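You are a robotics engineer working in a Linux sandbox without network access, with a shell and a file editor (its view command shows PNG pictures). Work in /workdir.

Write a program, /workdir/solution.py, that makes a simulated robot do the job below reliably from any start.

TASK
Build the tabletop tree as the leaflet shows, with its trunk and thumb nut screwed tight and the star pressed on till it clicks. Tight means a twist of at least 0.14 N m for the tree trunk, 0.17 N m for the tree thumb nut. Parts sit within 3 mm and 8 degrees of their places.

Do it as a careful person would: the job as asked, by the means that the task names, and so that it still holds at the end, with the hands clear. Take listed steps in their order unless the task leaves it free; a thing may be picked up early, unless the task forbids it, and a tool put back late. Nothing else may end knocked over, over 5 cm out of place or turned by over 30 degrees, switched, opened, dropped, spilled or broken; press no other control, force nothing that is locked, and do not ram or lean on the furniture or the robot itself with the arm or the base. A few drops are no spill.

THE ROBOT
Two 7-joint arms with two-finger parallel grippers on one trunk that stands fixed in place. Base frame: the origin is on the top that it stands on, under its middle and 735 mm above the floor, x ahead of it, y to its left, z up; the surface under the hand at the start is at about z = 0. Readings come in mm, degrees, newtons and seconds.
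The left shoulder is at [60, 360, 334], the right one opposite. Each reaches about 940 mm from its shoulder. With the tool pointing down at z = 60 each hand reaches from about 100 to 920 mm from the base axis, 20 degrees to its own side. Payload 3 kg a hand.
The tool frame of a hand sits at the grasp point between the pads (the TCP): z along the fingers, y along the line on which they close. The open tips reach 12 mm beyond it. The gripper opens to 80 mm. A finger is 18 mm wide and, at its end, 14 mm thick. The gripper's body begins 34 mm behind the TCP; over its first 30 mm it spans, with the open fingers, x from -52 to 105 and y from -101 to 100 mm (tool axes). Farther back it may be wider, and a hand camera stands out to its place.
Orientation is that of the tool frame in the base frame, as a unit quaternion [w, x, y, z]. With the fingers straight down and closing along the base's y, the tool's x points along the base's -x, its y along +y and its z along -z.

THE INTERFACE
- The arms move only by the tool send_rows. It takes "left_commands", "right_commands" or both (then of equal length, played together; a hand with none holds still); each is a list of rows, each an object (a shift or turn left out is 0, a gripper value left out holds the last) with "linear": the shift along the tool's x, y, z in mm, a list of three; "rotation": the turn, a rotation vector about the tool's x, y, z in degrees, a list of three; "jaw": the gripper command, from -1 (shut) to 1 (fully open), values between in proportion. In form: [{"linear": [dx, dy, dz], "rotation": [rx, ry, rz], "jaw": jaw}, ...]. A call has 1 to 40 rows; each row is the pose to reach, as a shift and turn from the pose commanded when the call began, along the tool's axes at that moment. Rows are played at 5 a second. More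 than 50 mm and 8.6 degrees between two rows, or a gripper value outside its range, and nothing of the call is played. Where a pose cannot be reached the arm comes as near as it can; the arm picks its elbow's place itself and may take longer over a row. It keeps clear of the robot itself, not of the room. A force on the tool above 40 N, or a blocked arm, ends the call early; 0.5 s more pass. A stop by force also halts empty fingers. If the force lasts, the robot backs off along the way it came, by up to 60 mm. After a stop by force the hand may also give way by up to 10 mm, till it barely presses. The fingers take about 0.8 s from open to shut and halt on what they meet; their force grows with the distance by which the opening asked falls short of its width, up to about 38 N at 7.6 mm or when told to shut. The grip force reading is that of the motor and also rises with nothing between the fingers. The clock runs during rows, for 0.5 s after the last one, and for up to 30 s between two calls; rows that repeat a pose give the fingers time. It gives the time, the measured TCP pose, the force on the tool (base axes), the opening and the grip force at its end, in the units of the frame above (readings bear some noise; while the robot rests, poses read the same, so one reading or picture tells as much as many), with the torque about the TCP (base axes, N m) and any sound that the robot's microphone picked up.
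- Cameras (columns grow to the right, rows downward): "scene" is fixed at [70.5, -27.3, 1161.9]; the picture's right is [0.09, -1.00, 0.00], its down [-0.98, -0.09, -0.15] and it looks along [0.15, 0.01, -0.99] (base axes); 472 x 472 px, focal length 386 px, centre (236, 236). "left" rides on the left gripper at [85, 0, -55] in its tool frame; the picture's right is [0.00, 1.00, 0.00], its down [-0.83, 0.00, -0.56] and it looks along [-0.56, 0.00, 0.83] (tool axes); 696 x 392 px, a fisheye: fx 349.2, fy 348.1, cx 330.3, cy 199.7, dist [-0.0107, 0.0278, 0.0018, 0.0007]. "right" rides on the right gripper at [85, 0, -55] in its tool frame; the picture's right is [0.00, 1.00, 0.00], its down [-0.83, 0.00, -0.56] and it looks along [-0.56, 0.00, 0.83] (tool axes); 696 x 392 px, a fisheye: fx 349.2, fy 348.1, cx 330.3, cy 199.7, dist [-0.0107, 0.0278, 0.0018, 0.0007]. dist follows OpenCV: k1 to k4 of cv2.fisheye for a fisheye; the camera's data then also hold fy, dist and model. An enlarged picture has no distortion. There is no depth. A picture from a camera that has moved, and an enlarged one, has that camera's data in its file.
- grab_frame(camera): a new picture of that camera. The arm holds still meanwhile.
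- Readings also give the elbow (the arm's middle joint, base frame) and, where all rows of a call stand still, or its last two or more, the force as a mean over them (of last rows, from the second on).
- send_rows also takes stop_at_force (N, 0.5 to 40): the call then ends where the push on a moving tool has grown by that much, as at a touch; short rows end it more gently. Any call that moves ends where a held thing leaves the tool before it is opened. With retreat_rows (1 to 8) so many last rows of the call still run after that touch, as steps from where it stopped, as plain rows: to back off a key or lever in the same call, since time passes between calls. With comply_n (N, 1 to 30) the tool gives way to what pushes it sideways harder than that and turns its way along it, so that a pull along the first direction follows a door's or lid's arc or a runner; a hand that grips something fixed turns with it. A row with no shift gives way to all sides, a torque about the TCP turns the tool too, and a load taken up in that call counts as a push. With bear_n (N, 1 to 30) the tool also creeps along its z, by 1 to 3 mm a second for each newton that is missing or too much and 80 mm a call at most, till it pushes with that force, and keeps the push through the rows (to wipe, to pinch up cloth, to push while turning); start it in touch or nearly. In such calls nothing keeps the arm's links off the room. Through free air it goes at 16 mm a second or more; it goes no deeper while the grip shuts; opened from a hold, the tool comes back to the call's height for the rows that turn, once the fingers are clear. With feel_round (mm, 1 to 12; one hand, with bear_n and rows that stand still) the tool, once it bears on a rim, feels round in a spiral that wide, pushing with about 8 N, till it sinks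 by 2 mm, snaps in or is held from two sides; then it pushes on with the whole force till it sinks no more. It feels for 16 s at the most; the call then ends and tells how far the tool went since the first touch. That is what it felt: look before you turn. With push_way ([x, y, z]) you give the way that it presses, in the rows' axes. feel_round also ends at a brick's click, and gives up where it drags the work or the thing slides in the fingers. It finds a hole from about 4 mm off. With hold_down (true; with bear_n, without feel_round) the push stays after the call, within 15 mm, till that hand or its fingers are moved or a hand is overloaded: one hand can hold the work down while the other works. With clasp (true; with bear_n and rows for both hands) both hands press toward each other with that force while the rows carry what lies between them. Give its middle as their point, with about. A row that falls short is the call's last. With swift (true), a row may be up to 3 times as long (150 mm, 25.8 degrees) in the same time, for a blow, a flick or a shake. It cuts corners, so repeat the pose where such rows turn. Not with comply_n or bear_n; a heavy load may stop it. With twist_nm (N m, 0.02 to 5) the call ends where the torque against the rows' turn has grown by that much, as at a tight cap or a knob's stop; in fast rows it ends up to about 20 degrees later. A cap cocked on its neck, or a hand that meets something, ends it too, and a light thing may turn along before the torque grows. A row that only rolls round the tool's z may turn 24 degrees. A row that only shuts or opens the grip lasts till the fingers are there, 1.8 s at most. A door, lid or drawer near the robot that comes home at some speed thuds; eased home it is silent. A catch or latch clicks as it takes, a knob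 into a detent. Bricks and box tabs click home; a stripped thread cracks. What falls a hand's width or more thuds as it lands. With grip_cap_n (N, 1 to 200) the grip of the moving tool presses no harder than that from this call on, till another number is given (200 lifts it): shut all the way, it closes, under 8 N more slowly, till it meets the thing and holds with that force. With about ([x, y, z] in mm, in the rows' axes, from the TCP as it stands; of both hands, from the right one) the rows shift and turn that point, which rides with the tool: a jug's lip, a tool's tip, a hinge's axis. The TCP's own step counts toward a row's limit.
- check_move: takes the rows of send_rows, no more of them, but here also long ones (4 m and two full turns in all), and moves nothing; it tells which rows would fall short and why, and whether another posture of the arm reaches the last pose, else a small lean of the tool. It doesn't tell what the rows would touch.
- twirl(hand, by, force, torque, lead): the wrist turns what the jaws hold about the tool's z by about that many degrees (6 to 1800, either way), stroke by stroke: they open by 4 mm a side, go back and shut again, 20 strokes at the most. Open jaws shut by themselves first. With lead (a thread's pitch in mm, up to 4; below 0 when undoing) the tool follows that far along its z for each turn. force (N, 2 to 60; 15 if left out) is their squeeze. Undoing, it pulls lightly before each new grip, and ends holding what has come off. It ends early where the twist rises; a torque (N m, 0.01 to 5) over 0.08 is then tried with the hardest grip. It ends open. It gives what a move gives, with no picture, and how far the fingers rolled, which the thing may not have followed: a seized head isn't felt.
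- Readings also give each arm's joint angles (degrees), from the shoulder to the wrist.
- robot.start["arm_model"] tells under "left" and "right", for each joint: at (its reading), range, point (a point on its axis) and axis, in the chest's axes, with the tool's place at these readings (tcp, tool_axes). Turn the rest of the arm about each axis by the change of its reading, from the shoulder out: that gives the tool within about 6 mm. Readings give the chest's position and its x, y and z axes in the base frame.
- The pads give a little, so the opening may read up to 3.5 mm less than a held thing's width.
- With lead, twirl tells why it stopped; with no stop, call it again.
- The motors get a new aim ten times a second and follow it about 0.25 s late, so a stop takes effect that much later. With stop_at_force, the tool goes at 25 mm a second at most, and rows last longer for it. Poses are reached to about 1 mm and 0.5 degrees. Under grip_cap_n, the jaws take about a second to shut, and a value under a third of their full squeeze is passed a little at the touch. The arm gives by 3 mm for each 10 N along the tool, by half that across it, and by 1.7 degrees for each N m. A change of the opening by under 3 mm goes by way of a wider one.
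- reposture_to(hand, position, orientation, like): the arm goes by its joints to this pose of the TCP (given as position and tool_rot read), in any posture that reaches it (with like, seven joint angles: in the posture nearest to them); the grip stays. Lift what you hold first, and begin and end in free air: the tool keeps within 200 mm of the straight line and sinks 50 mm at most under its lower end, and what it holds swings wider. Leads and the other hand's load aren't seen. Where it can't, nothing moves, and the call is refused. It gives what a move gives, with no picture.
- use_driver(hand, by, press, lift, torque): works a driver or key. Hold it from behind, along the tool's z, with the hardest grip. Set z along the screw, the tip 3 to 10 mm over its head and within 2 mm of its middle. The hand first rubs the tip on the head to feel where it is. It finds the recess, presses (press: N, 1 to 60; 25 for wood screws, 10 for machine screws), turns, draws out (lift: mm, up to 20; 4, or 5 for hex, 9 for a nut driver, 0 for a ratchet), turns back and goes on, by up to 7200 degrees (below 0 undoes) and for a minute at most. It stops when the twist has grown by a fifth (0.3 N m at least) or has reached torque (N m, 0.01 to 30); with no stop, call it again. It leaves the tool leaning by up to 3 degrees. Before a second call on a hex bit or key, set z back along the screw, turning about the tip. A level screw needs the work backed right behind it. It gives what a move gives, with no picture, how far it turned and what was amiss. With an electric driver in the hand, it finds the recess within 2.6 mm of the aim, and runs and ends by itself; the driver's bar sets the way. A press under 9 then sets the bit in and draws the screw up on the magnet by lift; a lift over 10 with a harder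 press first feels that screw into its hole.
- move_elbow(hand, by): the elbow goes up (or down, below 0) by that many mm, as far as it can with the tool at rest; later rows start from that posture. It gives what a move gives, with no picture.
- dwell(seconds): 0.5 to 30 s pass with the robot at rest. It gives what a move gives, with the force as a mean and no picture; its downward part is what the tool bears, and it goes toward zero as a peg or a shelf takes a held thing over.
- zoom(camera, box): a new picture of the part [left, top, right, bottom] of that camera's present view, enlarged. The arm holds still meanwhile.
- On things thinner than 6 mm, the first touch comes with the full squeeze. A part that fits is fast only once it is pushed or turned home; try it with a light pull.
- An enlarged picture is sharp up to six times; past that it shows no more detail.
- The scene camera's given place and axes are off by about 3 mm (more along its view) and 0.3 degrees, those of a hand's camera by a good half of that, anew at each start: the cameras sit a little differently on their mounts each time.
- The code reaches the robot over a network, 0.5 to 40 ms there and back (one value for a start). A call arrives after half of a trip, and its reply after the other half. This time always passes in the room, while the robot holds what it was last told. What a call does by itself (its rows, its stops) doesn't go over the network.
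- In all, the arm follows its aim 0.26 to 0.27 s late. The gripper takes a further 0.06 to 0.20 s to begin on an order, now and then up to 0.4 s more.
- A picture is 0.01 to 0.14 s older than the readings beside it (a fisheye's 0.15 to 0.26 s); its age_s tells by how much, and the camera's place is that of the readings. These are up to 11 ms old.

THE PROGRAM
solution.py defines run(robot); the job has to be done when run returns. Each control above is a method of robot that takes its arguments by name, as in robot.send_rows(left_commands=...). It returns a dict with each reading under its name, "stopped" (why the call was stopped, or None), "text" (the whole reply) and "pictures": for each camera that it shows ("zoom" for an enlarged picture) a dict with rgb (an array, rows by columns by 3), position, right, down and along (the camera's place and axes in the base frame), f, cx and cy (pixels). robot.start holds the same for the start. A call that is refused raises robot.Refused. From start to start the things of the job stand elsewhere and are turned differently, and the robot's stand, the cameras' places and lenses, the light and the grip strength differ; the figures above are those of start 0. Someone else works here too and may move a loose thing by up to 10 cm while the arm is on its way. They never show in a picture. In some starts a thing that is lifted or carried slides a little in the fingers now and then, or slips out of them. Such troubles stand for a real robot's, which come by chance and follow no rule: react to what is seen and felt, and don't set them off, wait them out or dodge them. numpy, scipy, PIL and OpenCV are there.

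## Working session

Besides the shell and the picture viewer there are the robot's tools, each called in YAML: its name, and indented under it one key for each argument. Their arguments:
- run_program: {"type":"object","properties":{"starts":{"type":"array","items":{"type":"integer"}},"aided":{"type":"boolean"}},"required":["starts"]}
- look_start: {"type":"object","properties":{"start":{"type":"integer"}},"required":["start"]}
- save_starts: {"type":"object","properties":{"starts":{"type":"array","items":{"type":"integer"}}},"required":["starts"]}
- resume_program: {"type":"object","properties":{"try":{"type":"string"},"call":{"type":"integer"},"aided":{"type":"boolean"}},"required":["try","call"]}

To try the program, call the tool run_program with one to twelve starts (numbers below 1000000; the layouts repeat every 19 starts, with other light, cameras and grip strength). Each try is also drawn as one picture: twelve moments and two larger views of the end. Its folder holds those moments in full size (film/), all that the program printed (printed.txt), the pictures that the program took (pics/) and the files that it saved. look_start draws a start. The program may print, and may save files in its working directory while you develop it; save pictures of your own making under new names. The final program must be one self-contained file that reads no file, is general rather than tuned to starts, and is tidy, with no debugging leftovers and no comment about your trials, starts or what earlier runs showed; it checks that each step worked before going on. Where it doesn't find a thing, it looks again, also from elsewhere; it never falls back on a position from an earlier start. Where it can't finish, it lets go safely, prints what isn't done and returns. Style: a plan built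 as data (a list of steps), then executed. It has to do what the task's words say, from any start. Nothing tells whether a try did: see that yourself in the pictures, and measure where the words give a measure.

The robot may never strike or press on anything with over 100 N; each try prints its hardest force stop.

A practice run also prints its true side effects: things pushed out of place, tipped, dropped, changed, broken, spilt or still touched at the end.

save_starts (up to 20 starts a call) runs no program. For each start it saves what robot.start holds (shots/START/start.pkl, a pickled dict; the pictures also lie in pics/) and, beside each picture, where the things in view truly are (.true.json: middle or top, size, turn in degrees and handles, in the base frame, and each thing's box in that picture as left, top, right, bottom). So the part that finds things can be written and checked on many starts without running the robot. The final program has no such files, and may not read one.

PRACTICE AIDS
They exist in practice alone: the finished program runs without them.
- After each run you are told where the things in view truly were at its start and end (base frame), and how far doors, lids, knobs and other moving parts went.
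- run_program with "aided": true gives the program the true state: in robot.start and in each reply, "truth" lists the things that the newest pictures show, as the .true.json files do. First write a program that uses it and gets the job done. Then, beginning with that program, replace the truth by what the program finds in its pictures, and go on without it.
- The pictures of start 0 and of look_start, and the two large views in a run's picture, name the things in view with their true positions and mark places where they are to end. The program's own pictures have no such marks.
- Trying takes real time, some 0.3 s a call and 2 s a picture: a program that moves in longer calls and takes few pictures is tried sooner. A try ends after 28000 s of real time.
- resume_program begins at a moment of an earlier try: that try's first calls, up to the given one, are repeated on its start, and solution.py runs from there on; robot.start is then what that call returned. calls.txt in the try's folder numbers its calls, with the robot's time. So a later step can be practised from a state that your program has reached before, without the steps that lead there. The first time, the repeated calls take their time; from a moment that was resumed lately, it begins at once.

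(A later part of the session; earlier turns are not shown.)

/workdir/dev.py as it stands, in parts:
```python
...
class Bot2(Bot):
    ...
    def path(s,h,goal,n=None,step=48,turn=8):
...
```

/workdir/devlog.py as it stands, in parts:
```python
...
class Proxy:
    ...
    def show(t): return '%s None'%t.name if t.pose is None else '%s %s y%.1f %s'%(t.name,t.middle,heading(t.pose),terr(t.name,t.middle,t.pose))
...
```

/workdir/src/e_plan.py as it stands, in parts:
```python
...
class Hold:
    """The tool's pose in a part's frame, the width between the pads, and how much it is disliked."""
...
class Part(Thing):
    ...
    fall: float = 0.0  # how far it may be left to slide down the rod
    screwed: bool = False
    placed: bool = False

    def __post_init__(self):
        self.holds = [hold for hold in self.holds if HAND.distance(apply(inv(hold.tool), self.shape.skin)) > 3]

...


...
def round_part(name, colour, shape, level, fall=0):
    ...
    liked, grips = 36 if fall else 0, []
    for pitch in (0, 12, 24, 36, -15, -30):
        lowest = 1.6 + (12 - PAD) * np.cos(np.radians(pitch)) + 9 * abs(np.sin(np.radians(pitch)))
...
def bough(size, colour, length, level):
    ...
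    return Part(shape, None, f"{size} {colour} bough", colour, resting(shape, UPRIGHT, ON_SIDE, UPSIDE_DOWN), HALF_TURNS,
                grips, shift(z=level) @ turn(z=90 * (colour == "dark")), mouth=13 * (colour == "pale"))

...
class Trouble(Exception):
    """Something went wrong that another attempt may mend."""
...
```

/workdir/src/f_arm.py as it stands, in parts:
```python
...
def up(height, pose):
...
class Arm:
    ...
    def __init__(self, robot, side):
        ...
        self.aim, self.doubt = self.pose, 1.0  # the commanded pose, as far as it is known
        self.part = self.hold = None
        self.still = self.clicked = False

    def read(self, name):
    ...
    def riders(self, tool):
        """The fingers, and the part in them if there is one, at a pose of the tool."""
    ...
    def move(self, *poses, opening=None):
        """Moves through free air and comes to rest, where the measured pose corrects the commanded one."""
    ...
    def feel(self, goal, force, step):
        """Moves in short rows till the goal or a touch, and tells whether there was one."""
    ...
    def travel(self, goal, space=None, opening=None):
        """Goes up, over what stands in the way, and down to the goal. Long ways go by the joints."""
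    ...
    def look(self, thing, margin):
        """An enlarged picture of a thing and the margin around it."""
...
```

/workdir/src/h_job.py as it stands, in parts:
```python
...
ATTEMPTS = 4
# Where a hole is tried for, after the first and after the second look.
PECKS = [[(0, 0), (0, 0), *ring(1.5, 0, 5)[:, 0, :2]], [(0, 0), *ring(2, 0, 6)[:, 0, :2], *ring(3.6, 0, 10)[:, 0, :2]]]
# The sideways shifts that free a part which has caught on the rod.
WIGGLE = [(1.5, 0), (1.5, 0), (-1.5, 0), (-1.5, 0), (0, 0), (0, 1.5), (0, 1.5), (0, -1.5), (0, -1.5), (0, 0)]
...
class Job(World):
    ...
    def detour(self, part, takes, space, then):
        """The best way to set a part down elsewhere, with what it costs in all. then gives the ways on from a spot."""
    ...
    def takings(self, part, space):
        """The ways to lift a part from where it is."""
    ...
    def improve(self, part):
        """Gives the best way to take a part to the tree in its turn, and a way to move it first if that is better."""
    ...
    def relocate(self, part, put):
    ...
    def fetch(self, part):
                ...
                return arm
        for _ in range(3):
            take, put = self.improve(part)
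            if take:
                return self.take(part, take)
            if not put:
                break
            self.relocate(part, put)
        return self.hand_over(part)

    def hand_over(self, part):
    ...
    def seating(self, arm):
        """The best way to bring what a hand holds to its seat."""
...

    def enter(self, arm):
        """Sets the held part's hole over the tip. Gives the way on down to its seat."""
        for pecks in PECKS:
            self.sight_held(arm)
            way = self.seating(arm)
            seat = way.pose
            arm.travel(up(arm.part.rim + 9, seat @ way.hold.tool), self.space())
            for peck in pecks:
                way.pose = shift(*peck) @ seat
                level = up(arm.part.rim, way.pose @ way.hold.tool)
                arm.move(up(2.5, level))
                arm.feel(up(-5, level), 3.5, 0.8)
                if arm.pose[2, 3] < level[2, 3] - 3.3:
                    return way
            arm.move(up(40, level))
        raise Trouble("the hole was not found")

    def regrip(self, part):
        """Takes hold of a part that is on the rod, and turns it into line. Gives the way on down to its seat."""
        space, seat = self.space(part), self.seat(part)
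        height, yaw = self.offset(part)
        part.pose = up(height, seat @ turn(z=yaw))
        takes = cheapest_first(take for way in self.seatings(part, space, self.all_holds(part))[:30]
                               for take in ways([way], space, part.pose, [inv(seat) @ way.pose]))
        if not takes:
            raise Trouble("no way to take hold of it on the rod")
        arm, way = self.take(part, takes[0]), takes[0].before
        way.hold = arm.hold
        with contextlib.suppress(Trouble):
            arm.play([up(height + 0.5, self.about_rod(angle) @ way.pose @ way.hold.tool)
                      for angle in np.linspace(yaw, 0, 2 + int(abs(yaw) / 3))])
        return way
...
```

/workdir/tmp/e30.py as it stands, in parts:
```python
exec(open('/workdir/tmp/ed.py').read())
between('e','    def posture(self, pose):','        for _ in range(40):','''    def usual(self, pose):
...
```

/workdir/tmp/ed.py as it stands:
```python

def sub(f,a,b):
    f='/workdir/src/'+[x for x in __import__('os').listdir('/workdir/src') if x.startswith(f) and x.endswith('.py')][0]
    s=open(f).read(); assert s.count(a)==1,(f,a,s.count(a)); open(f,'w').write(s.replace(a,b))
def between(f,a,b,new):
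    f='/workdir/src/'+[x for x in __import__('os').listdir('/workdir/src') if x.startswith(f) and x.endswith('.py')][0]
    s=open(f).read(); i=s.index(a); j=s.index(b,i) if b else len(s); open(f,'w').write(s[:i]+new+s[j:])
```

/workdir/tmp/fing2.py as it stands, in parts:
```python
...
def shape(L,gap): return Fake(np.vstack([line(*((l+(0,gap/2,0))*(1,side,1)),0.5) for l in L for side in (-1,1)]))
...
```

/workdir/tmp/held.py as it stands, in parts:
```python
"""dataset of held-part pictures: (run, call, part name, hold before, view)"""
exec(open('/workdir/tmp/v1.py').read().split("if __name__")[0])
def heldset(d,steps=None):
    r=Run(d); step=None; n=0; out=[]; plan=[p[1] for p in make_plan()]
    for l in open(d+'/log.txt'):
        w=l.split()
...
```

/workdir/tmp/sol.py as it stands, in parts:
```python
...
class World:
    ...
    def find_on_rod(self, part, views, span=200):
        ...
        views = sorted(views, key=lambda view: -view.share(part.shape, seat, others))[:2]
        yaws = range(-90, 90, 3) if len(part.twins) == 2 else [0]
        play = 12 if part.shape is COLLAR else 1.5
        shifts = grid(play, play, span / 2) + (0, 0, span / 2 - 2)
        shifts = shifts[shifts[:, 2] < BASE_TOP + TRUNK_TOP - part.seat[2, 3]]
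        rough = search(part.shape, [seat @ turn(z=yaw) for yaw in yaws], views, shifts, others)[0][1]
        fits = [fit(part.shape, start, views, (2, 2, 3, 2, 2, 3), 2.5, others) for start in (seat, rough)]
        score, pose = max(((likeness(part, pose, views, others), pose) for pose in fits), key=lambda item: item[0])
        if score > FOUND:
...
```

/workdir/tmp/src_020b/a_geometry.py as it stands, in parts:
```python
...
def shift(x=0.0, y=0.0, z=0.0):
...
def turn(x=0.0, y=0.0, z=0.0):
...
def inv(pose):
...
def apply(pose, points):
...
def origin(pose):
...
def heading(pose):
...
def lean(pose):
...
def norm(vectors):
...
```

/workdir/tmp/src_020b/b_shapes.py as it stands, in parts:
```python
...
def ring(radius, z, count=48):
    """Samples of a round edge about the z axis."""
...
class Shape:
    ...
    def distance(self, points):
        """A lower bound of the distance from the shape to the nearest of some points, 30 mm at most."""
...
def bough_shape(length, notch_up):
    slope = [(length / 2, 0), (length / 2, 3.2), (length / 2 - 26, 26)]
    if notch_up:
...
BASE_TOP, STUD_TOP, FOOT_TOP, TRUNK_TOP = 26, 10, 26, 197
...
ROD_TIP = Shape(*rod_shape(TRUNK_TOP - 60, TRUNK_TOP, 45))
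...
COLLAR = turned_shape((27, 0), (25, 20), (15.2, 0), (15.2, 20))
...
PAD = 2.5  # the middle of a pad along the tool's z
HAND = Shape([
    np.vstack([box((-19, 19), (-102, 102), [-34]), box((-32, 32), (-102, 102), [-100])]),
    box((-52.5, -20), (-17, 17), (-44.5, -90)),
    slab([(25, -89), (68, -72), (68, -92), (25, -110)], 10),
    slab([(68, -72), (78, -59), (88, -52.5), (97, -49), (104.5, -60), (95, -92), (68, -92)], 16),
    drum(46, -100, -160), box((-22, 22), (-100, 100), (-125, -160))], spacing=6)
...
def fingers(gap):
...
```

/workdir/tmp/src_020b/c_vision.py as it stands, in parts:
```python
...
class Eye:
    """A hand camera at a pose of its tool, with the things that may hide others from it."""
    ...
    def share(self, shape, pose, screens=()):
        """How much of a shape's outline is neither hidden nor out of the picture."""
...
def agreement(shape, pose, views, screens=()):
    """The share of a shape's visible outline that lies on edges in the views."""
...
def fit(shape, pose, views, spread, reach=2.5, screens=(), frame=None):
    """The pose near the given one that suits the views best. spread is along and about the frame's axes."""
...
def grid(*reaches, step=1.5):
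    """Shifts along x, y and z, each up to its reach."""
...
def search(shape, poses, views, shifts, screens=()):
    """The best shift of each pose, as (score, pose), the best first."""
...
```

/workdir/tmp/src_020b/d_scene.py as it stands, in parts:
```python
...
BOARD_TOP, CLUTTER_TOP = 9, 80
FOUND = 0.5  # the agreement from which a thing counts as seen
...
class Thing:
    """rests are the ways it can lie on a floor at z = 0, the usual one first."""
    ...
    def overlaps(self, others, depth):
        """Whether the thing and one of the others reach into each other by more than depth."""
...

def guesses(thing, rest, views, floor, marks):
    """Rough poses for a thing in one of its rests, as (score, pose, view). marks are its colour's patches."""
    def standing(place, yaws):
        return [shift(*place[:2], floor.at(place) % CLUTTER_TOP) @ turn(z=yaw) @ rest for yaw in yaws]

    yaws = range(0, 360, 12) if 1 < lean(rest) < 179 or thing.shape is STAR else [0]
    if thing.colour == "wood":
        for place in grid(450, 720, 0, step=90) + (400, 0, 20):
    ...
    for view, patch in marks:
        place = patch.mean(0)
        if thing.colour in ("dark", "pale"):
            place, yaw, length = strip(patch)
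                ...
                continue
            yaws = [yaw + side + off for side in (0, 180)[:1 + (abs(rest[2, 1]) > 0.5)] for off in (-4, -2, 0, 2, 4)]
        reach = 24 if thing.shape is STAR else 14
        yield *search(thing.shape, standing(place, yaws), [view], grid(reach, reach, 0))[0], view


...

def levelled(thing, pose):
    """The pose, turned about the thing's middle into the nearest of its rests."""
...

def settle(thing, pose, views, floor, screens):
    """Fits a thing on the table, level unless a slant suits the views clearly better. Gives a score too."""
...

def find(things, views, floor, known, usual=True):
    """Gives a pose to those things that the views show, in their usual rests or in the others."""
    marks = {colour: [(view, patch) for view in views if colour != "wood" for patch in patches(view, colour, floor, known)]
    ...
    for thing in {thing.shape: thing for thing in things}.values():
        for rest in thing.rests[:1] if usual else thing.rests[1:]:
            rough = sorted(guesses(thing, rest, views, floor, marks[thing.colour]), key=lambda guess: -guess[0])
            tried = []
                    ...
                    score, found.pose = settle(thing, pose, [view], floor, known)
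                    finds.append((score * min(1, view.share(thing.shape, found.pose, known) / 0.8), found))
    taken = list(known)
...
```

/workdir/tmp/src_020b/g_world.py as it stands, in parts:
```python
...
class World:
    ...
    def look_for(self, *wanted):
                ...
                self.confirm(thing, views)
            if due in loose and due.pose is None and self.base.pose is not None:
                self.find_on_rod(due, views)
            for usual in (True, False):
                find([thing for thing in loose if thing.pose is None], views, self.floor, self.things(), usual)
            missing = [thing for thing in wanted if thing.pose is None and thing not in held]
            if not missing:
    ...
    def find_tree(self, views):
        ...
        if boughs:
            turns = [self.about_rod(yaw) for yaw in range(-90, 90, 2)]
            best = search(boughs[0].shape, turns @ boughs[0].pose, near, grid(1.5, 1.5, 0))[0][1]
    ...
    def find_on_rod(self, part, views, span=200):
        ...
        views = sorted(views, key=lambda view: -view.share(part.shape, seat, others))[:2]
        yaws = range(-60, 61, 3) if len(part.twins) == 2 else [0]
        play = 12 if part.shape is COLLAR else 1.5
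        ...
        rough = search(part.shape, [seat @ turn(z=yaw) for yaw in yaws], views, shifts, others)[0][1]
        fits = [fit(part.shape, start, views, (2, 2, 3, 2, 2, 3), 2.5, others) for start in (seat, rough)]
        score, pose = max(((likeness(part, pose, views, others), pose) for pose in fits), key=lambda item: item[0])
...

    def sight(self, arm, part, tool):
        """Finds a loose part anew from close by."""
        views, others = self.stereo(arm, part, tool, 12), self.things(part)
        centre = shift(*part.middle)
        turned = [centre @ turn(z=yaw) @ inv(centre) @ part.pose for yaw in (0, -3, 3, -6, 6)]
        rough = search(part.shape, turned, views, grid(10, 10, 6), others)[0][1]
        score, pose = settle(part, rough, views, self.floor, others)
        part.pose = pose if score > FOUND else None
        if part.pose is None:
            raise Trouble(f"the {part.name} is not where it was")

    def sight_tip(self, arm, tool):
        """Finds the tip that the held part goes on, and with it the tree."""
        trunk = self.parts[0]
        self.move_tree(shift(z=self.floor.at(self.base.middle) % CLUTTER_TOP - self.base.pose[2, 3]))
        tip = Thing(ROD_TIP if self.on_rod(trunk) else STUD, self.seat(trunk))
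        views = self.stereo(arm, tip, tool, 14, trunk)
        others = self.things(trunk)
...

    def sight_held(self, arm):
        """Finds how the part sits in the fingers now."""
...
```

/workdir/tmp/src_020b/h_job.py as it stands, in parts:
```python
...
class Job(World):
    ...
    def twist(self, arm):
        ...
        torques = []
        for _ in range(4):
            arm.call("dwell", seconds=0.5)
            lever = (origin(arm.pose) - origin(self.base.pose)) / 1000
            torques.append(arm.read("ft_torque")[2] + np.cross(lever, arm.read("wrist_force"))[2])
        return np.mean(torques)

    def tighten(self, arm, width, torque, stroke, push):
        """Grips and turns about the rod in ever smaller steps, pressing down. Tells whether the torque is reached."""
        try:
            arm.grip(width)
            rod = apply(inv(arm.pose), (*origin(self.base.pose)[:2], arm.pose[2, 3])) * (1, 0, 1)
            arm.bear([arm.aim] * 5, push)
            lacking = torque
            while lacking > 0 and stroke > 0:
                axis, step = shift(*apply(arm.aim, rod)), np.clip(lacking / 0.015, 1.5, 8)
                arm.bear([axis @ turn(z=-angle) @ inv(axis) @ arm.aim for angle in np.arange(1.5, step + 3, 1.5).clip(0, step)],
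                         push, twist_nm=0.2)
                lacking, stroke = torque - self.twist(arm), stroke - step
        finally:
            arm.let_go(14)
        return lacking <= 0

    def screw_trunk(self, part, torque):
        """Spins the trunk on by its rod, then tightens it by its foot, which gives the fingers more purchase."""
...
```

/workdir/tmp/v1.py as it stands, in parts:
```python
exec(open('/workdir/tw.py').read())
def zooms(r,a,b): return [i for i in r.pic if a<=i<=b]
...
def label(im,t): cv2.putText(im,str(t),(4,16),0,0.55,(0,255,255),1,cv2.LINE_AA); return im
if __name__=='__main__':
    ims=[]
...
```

```bash
cd /workdir; cat > tmp/t17.py <<'E'
import sys; sys.path.insert(0,'/workdir')
exec(open('/workdir/tmp/v1.py').read().split("if __name__")[0])
r=Run('runs/021_start123',1); J=jobof('021_start123',1); p=J.parts[6]
n1=int(re.search(r'STEP 1 .*call (\d+)',open(r.d+'/log.txt').read())[1])
ids=[i for i in zooms(r,0,110) if tuple(r.R[i-1][1]['box']) in HALVES]; print(ids)
V=[r.view(i) for i in ids]; T=shift(181,-260,19)@turn(z=49)@turn(y=-6)@shift(z=-13)
known=J.things(); print(Thing(p.shape,T).overlaps(known,6),J.floor.at(T[:3,3]))
for i,v in zip(ids,V):
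    sh=v.share(p.shape,T); 
    if sh>0.3:
        P=[q for q in patches(v,'pale',J.floor,known) if norm(q.mean(0)-T[:3,3])<70]
        print(i,'share %.2f/%.2f'%(sh,v.share(p.shape,T,known)),[np.round(strip(q)[2]) for q in P],'%.2f'%settle(p,T,[v],J.floor,known)[0])
E
python3 tmp/t17.py; grep -h "lower False" runs/02*/log.txt | wc -l; cat tmp/det.py | head -40
```

```text
[9, 10, 14, 15, 23, 24, 28, 29, 35, 36, 40, 41, 45, 46, 52, 53, 57, 58, 62, 63, 69, 70, 74, 75, 79, 80, 86, 87, 91, 92, 96, 97]
False 0
14 share 0.74/0.74 [np.float64(124.0)] 0.85
28 share 0.84/0.75 [np.float64(125.0)] 0.79
29 share 0.33/0.33 [np.float64(60.0)] 0.76
35 share 1.00/0.90 [np.float64(144.0)] 0.82
58 share 1.00/0.90 [np.float64(142.0)] 0.80
63 share 1.00/0.91 [np.float64(146.0)] 0.80
74 share 0.31/0.31 [np.float64(59.0)] 0.75
86 share 1.00/0.90 [np.float64(143.0)] 0.80
92 share 1.00/0.90 [np.float64(145.0)] 0.80
96 share 1.00/0.90 [np.float64(140.0)] 0.80
0
exec(open('/workdir/tv.py').read())
ims=[]
for s in map(int,sys.argv[1:]):
    recs,T,B=pickle.load(open(f'runs/014_start{s}/recs.pkl','rb')); C=cams(s); t=time.time()
    V=[View(r['pic'],C[r['hand']]) for r in recs if r['tag']=='survey']
    for h in C: C[h].wood=wood_tint([v for v in V if v.camera is C[h] and abs(apply(v.pose,[(348-v.centre[0])/v.f*500,0,500])[1])<230])
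    F=Floor(V); L=Thing(LEAFLET,find_leaflet(V,F)); print(s,[C[h].wood for h in C],F.low,F.high,'leaf',origin(L.pose)-B,heading(L.pose),'%.1fs'%(time.time()-t))
    ims.append(cv2.resize((np.sqrt(F.heights)*28).astype(np.uint8),None,fx=1.3,fy=1.3))
    K=kit(); t=time.time(); LOG.clear()
    find(K,V,F,[L]); print('%.1fs'%(time.time()-t))
    miss=[k for k in K if k.pose is None]
    if miss: find(miss,V,F,[L]+[k for k in K if k.pose is not None],False); print('%.1fs'%(time.time()-t))
    out=[]
    for k in K:
        if k.pose is None: out.append(f'MISSING {k.name}'); continue
        e=min(([k.middle-t['centre'],t['tilt']] for t in T if t['name']==k.name),key=lambda a:norm(a[0]),default=[k.middle-B+[0,0,13],0])
        sc=[x[0] for x in LOG if x[1].pose is k.pose][0]
        out.append('%s %.2f e%.0f'%(k.name.replace('tree ','').replace(' bough',''),sc,norm(e[0]))+(' tilt %.0f/%.0f'%(lean(k.pose),e[1]) if lean(k.pose)>1 or e[1] else ''))
    print('  ',' | '.join(out))
    nm={k.shape:k.name for k in K}
    print('   false:',[(nm[x[1].shape],round(float(x[0]),2),x[1].middle.round().tolist()) for x in LOG if not x[3] and not any(x[1].pose is k.pose for k in K)][:3])
tile(ims,3)
```

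```bash
cd /workdir; cp -r src tmp/src_021r; cat > tmp/e31.py <<'E'
exec(open('/workdir/tmp/ed.py').read())
sub('b','(length / 2, 3.2)','(length / 2, 3.7)')
# --- scene
between('d','def levelled(thing, pose):','def settle(','''def nearest_rest(thing, pose):
    return max(thing.rests, key=lambda rest: rest[2, :3] @ pose[2, :3])


def levelled(thing, pose):
    """The pose, turned about the thing's middle into the nearest of its rests."""
    rest = nearest_rest(thing, pose)
    level = turn(z=heading(pose @ inv(rest))) @ rest
    return shift(*apply(pose, thing.shape.middle) - apply(level, thing.shape.middle)) @ level


def grounded(thing, pose, view, floor):
    """The pose, moved along the line of sight till the thing rests on the table."""
    middle, corners = apply(pose, thing.shape.middle), apply(pose, thing.shape.corners)
    foot = corners[np.argmin(corners[:, 2] + 0.02 * norm(corners - middle))]
    stand = apply(nearest_rest(thing, pose), thing.shape.corners)[:, 2].min()
    ray = middle - origin(view.pose)
    return shift(*ray * (floor.at(foot) % CLUTTER_TOP + stand - corners[:, 2].min()) / ray[2]) @ pose


''')
sub('d','''def guesses(thing, rest, views, floor, marks):
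    """Rough poses for a thing in one of its rests, as (score, pose, view). marks are its colour's patches."""
    def standing(place, yaws):
        return [shift(*place[:2], floor.at(place) % CLUTTER_TOP) @ turn(z=yaw) @ rest for yaw in yaws]

''','''def guesses(thing, rest, views, floor, marks):
    """Rough poses for a thing in one of its rests, as (score, pose, view). marks are its colour's patches."""
    def standing(place, yaws, tilts=(0,)):
        return [shift(*place[:2], BOARD_TOP - 3 if tilt else floor.at(place) % CLUTTER_TOP)
                @ turn(z=yaw) @ turn(y=tilt) @ rest for yaw in yaws for tilt in tilts]

''')
sub('d','''        place = patch.mean(0)
        if thing''','''        place, tilts = patch.mean(0), [0]
        if thing''')
sub('d','''for off in (-4, -2, 0, 2, 4)]
''','''for off in (-4, -2, 0, 2, 4)]
            if (floor.at(place + grid(16, 16, 0, step=16) * length / 60) == 0).any():
                tilts += [-10, -5, 5, 10]
''')
sub('d','standing(place, yaws), [view], grid(reach','standing(place, yaws, tilts), [view], grid(reach')
sub('d','''def find(things, views, floor, known, usual=True):
    """Gives a pose to those things that the views show, in their usual rests or in the others."""''','''def find(things, views, floor, known, thorough):
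    """Gives a pose to those things that the views show. Wooden ones are sought lying over only if thorough."""''')
sub('d','''        for rest in thing.rests[:1] if usual else thing.rests[1:]:
''','''        for rest in thing.rests if thorough or thing.colour != "wood" else thing.rests[:1]:
''')
sub('d','''                    finds.append((score * min(1, view.share(thing.shape, found.pose, known) / 0.8), found))''','''                    score -= 0.03 * (rest is not thing.rests[0])
                    finds.append((score * min(1, view.share(thing.shape, found.pose, known) / 0.8), found))''')
# --- plan
sub('e','''    screwed: bool = False
    placed: bool = False
''','''    screwed: bool = False
    lopsided: bool = False  # held off its hole, so that it can pivot in the fingers
    offered: bool = False  # has been brought to the rod
    placed: bool = False
''')
sub('e','for pitch in (0, 12, 24, 36, -15, -30):','for pitch in (0, 12, 24, 36, 48, 58, -15, -30, -42):')
sub('e','mouth=13 * (colour == "pale"))','mouth=13 * (colour == "pale"), lopsided=True)')
# --- arm
sub('f','''        self.part = self.hold = None
''','''        self.part = self.hold = None
        self.skew = None  # the shift that sets right what the camera sees of the tree when the arm is parked
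''')
# --- world
sub('g','''            if due in loose and due.pose is None and self.base.pose is not None:
                self.find_on_rod(due, views)
            for usual in (True, False):
                find([thing for thing in loose if thing.pose is None], views, self.floor, self.things(), usual)
''','''            for thorough in (False, True):
                find([thing for thing in loose if thing.pose is None], views, self.floor, self.things(), thorough)
                if due in loose and due.offered and due.pose is None and self.base.pose is not None:
                    self.find_on_rod(due, views)
''')
sub('g','range(-90, 90, 2)]','range(-40, 41, 2)]')
between('g','        yaws = range(-60, 61, 3)','        fits = [fit(part.shape, start, views, (2, 2, 3','''        yaws = range(-90, 90, 3) if len(part.twins) == 2 else [0]
        turned = [up(20 * (abs(yaw) > 15 and part.mouth > 0), seat @ turn(z=yaw)) for yaw in yaws]
        play = 12 if part.shape is COLLAR else 1.5
        shifts = grid(play, play, span / 2) + (0, 0, span / 2 - 2)
        shifts = shifts[shifts[:, 2] < BASE_TOP + TRUNK_TOP - part.seat[2, 3]]
        rough = search(part.shape, turned, views, shifts, others)[0][1]
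''')
between('g','    def sight(self, arm, part, tool):','    def sight_tip','''    def sight(self, arm, part, tool):
        """Finds a loose part anew from close by, in another rest if it does not lie as it seemed."""
        def best(poses, shifts):
            return settle(part, search(part.shape, poses, views, shifts, others)[0][1], views, self.floor, others)

        views, others = self.stereo(arm, part, tool, 12), self.things(part)
        centre, ground = shift(*part.middle), shift(*part.middle[:2], self.floor.at(part.middle) % CLUTTER_TOP)
        found = [best([centre @ turn(z=yaw) @ inv(centre) @ part.pose for yaw in (0, -3, 3, -6, 6)], grid(10, 10, 6))]
        if found[0][0] < 0.62:
            turns = [ground @ turn(z=heading(part.pose) + yaw) for yaw in range(0, 360, 4)]
            found += [best(turns @ rest, grid(14, 14, 0)) for rest in part.rests]
        score, pose = max(found, key=first)
        part.pose = pose if score > FOUND else None
        if part.pose is None:
            raise Trouble(f"the {part.name} is not where it was")

''')
between('g','    def sight_held(self, arm):',None,'''    def watch(self, arm):
        """Pictures of a held part from the parked hand, set right by the rod's tip: one, or none if it cannot tell."""
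        watcher, tip = self.other(arm), Thing(ROD_TIP, self.seat(self.parts[0]))
        grip, held = arm.riders(arm.pose)
        eye = Eye(watcher.camera, watcher.pose, [grip, Thing(HAND, arm.pose)])
        if eye.share(tip.shape, tip.pose, [held]) > 0.85:
            view = watcher.look(tip, 14)
            view.screens = [*eye.screens, held]
            rough = search(tip.shape, [tip.pose], [view], grid(5, 5, 0, step=0.7) @ eye.pose[:3, :3].T)[0][1]
            seen = fit(tip.shape, rough, [view], (1, 1, 1, 0.01, 0.01, 0.01), 1.5)
            if agreement(tip.shape, seen, [view]) > 0.4:
                watcher.skew = shift(*origin(tip.pose) - origin(seen))
        if watcher.skew is None or eye.share(held.shape, held.pose) < 0.4:
            return []
        view = watcher.look(held, 15)
        view.tool, view.screens = watcher.skew @ view.tool, eye.screens
        return [view]

    def sight_held(self, arm):
        """Finds how the part sits in the fingers now. A bough shows only its end to the hand that holds it."""
        held, tool = arm.riders(arm.pose)[1], arm.pose
        views = [arm.look(held, 8)] + (self.watch(arm) if arm.part.lopsided else [])
        views[0].screens = views[0].screens[:1]
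        pads = tool @ shift(z=PAD)
        tipped = [pads @ turn(y=pitch) @ inv(pads) @ held.pose for pitch in range(-24, 25, 2)]
        slid = search(held.shape, tipped, views, grid(11, 0, 11, step=1) @ pads[:3, :3].T)[0][1]
        fits = [fit(held.shape, start, views, (2, 0.3, 1, 0.3, 1.5, 0.3), 2, frame=pads) for start in (held.pose, slid)]
        doubts = (0, 0.2 if arm.part.lopsided and len(views) == 1 else 0.05)
        scores = [agreement(held.shape, pose, views) - doubt for pose, doubt in zip(fits, doubts)]
        if max(scores) > 0.4:
            arm.hold = Hold(inv(fits[np.argmax(scores)]) @ tool, arm.hold.width)


''')
# --- job
between('h','    def enter(self, arm):','    def regrip(','''    def enter(self, arm):
        """Sets the held part's hole over the tip. Gives the way on down to its seat."""
        part = arm.part
        part.offered = True
        for pecks in PECKS:
            self.sight_held(arm)
            way = self.seating(arm)
            seat = way.pose
            arm.travel(up(part.rim + 9, seat @ way.hold.tool), self.space())
            for peck in pecks:
                way.pose = shift(*peck) @ seat
                level = up(part.rim, way.pose @ way.hold.tool)
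                arm.move(up(2.5, level))
                arm.feel(up(-6, level), 3.5, 0.8)
                if arm.pose[2, 3] < level[2, 3] - 3.3:
                    if self.sunk(arm, way):
                        return way
                    break
            arm.move(up(40, level))
        raise Trouble("the hole was not found")

    def sunk(self, arm, way):
        """Whether a part has gone down over the tip with the hand, rather than pivoted in the fingers."""
        if arm.part.lopsided:
            self.sight_held(arm)
        if (arm.pose @ inv(arm.hold.tool))[2, 3] > way.pose[2, 3] + arm.part.rim - 3:
            return False
        arm.hold = way.hold
        return True

''')
between('h','# Where a hole is tried for','# The sideways shifts','''# Where a hole is tried for after each look.
PECKS = [[(0, 0), (0, 0)], [(0, 0), *ring(1.5, 0, 5)[:, 0, :2]], [(0, 0), *ring(2, 0, 6)[:, 0, :2]],
         ring(3.6, 0, 10)[:, 0, :2]]
''')
sub('h','''        for _ in range(3):
            take, put = self.improve(part)
            if take:
                return self.take(part, take)
            if not put:
                break
            self.relocate(part, put)
        return self.hand_over(part)
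''','''        for _ in range(4):
            take, put = self.improve(part)
            if take:
                return self.take(part, take)
            if not put and not self.takings(part, self.space(part)):
                self.clear_around(part)
            elif put:
                self.relocate(part, put)
            else:
                break
        return self.hand_over(part)

    def clear_around(self, part):
        """Moves the nearest loose neighbour of a part that cannot be taken."""
        def gap(other):
            return other.shape.distance(apply(inv(other.pose), apply(part.pose, part.shape.skin)))

        for other in sorted((other for other in self.things(part) if other in self.parts and not other.placed), key=gap):
            space = self.space(other)
            put = gap(other) < 90 and self.detour(other, self.takings(other, space)[:12], space, lambda spot: 0)[1]
            if put:
                return self.relocate(other, put)
''')
E
python3 tmp/e31.py; grep -n -A8 "def distance" src/b_shapes.py; cat > tmp/det2.py <<'E'
"""survey regression on recorded runs"""
import sys; sys.path.insert(0,'/workdir')
exec(open('/workdir/tmp/v1.py').read().split("if __name__")[0])
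def surveys(r):
    ids=[i for i in r.pic if tuple(r.R[i-1][1]['box']) in HALVES]; G=[]
    for i in ids:
        if G and not (r.R[i-1][1]['camera']=='left' and r.R[G[-1][-1]-1][1]['camera']=='right'): G[-1].append(i)
        else: G.append([i])
    return G
for d in sys.argv[1:]:
    r=Run('runs/'+d,1); steps=[(int(a),int(b)) for a,b in re.findall(r'STEP (\d+) .*call (\d+)',open(r.d+'/log.txt').read())]; seen=collections.Counter()
    for g in surveys(r):
        k=max(s for s,c in steps if c<g[0]); seen[k]+=1
        if seen[k]>3: continue
        J=jobof(d,max(k,1)); V=[r.view(i) for i in g]; T={(t['name'],tuple(t['centre'])):t for v,i in zip(V,g) for t in r.R[i-1][2]['truth']}
        loose=J.parts[k:]+[J.base]*(k==0)
        for p in loose: p.pose=None
        if k==0:
            for p in J.parts: p.pose=None
        t0=time.process_time()
        for th in (False,True): find([p for p in loose if p.pose is None],V,J.floor,J.things(),th)
        out=[]
        for p in loose:
            C=[t for t in T.values() if t['name'].endswith(p.name)]
            if p.pose is None: out.append('MISS %s %s'%(p.name,[(t['centre'],t['tilt']) for t in C][:1])); continue
            if p is J.base or not C: continue
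            t=min(C,key=lambda t:norm(p.middle-t['centre'])); e=norm(p.middle-t['centre'])
            if e>3.5 or abs(min(lean(p.pose),180-lean(p.pose))-min(t['tilt'],180-t['tilt']))>4: out.append('%s e%.0f tilt %.0f/%.0f'%(p.name,e,lean(p.pose),t['tilt']))
        print(d[4:],k,g[0],len(g),'%.0fs'%(time.process_time()-t0),out,flush=True)
E
(python3 tmp/det2.py 021_start20 021_start41 021_start61 021_start82 > tmp/o1.txt 2>&1 &); python3 tmp/det2.py 021_start103 021_start123 021_start143 021_start163; sleep 15; cat tmp/o1.txt
```

```text
79:    def distance(self, points):
80-        """A lower bound of the distance from the shape to the nearest of some points, 30 mm at most."""
81-        points = points[((points > self.corners.min(0) - 30) & (points < self.corners.max(0) + 30)).all(1)]
82-        return min((planes[:, :3] @ points.T + planes[:, 3:]).max(0).min(initial=30) for planes in self.planes)
83-
84-    def hides(self, points, eye, margin):
85-        """Which points lie behind the shape, grown by margin, as seen from eye."""
86-        hidden = np.zeros(len(points), bool)
87-        if (norm(np.cross(unit(points - eye), self.middle - eye)) > self.radius + 5).all():
Traceback (most recent call last):
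  File "/workdir/tmp/det2.py", line 21, in <module>
    for th in (False,True): find([p for p in loose if p.pose is None],V,J.floor,J.things(),th)
                            ~~~~^^^^^^^^^^^^^^^^^^^^^^^^^^^^^^^^^^^^^^^^^^^^^^^^^^^^^^^^^^^^^^
  File "<string>", line 706, in find
  File "<string>", line 629, in guesses
ValueError: operands could not be broadcast together with shapes (2,) (9,3) Traceback (most recent call last):
  File "/workdir/tmp/det2.py", line 21, in <module>
    for th in (False,True): find([p for p in loose if p.pose is None],V,J.floor,J.things(),th)
                            ~~~~^^^^^^^^^^^^^^^^^^^^^^^^^^^^^^^^^^^^^^^^^^^^^^^^^^^^^^^^^^^^^^
  File "<string>", line 706, in find
  File "<string>", line 629, in guesses
ValueError: operands could not be broadcast together with shapes (2,) (9,3) 
```

```bash
cd /workdir; ls; wc -l src/*; ls tmp | head -100; nproc; free -m
```

```text
__pycache__
build.py
dev.py
devlog.py
mont.py
pics
runs
shots
solution.py
src
start0
tmp
tv.py
tw.py
   83 src/a_geometry.py
  176 src/b_shapes.py
  243 src/c_vision.py
  243 src/d_scene.py
  348 src/e_plan.py
  207 src/f_arm.py
  214 src/g_world.py
  497 src/h_job.py
 2011 total
L.sh
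S.sh
c4.py
c5.py
cal.py
cal2.py
cal3.py
col.py
det.py
det2.py
e1.py
e2.py
e20.py
e21.py
e22.py
e23.py
e24.py
e25.py
e26.py
e27.py
e3.py
e30.py
e31.py
e4.py
e5.py
e6.py
e7.py
e_plan_old.py
ed.py
el.py
f1.txt
f2.txt
feas.py
feas1.py
feas2.py
feas3.py
feas4.py
feas4b.py
feas5.py
fing.py
fing2.py
fix.pkl
g.py
held.py
ik.py
live
m.png
m0.txt
m1.txt
mock.py
mos.py
mot.py
mot2.py
o1.txt
ov.py
ov0.png
ov1.png
sc.py
sol.py
src_016
src_017
src_019
src_020b
src_021
src_021r
t.py
t1.py
t10.py
t11.py
t12.py
t13.py
t14.py
t15.py
t16.py
t17.py
t2.py
t3.py
t4.py
t5.py
t6.py
t7.py
t8.py
t9.py
v1.py
x1.py
x2.py
x3.py
2
               total        used        free      shared  buff/cache   available
Mem:            3984         309        3559          13         343        3675
Swap:              0           0           0
```

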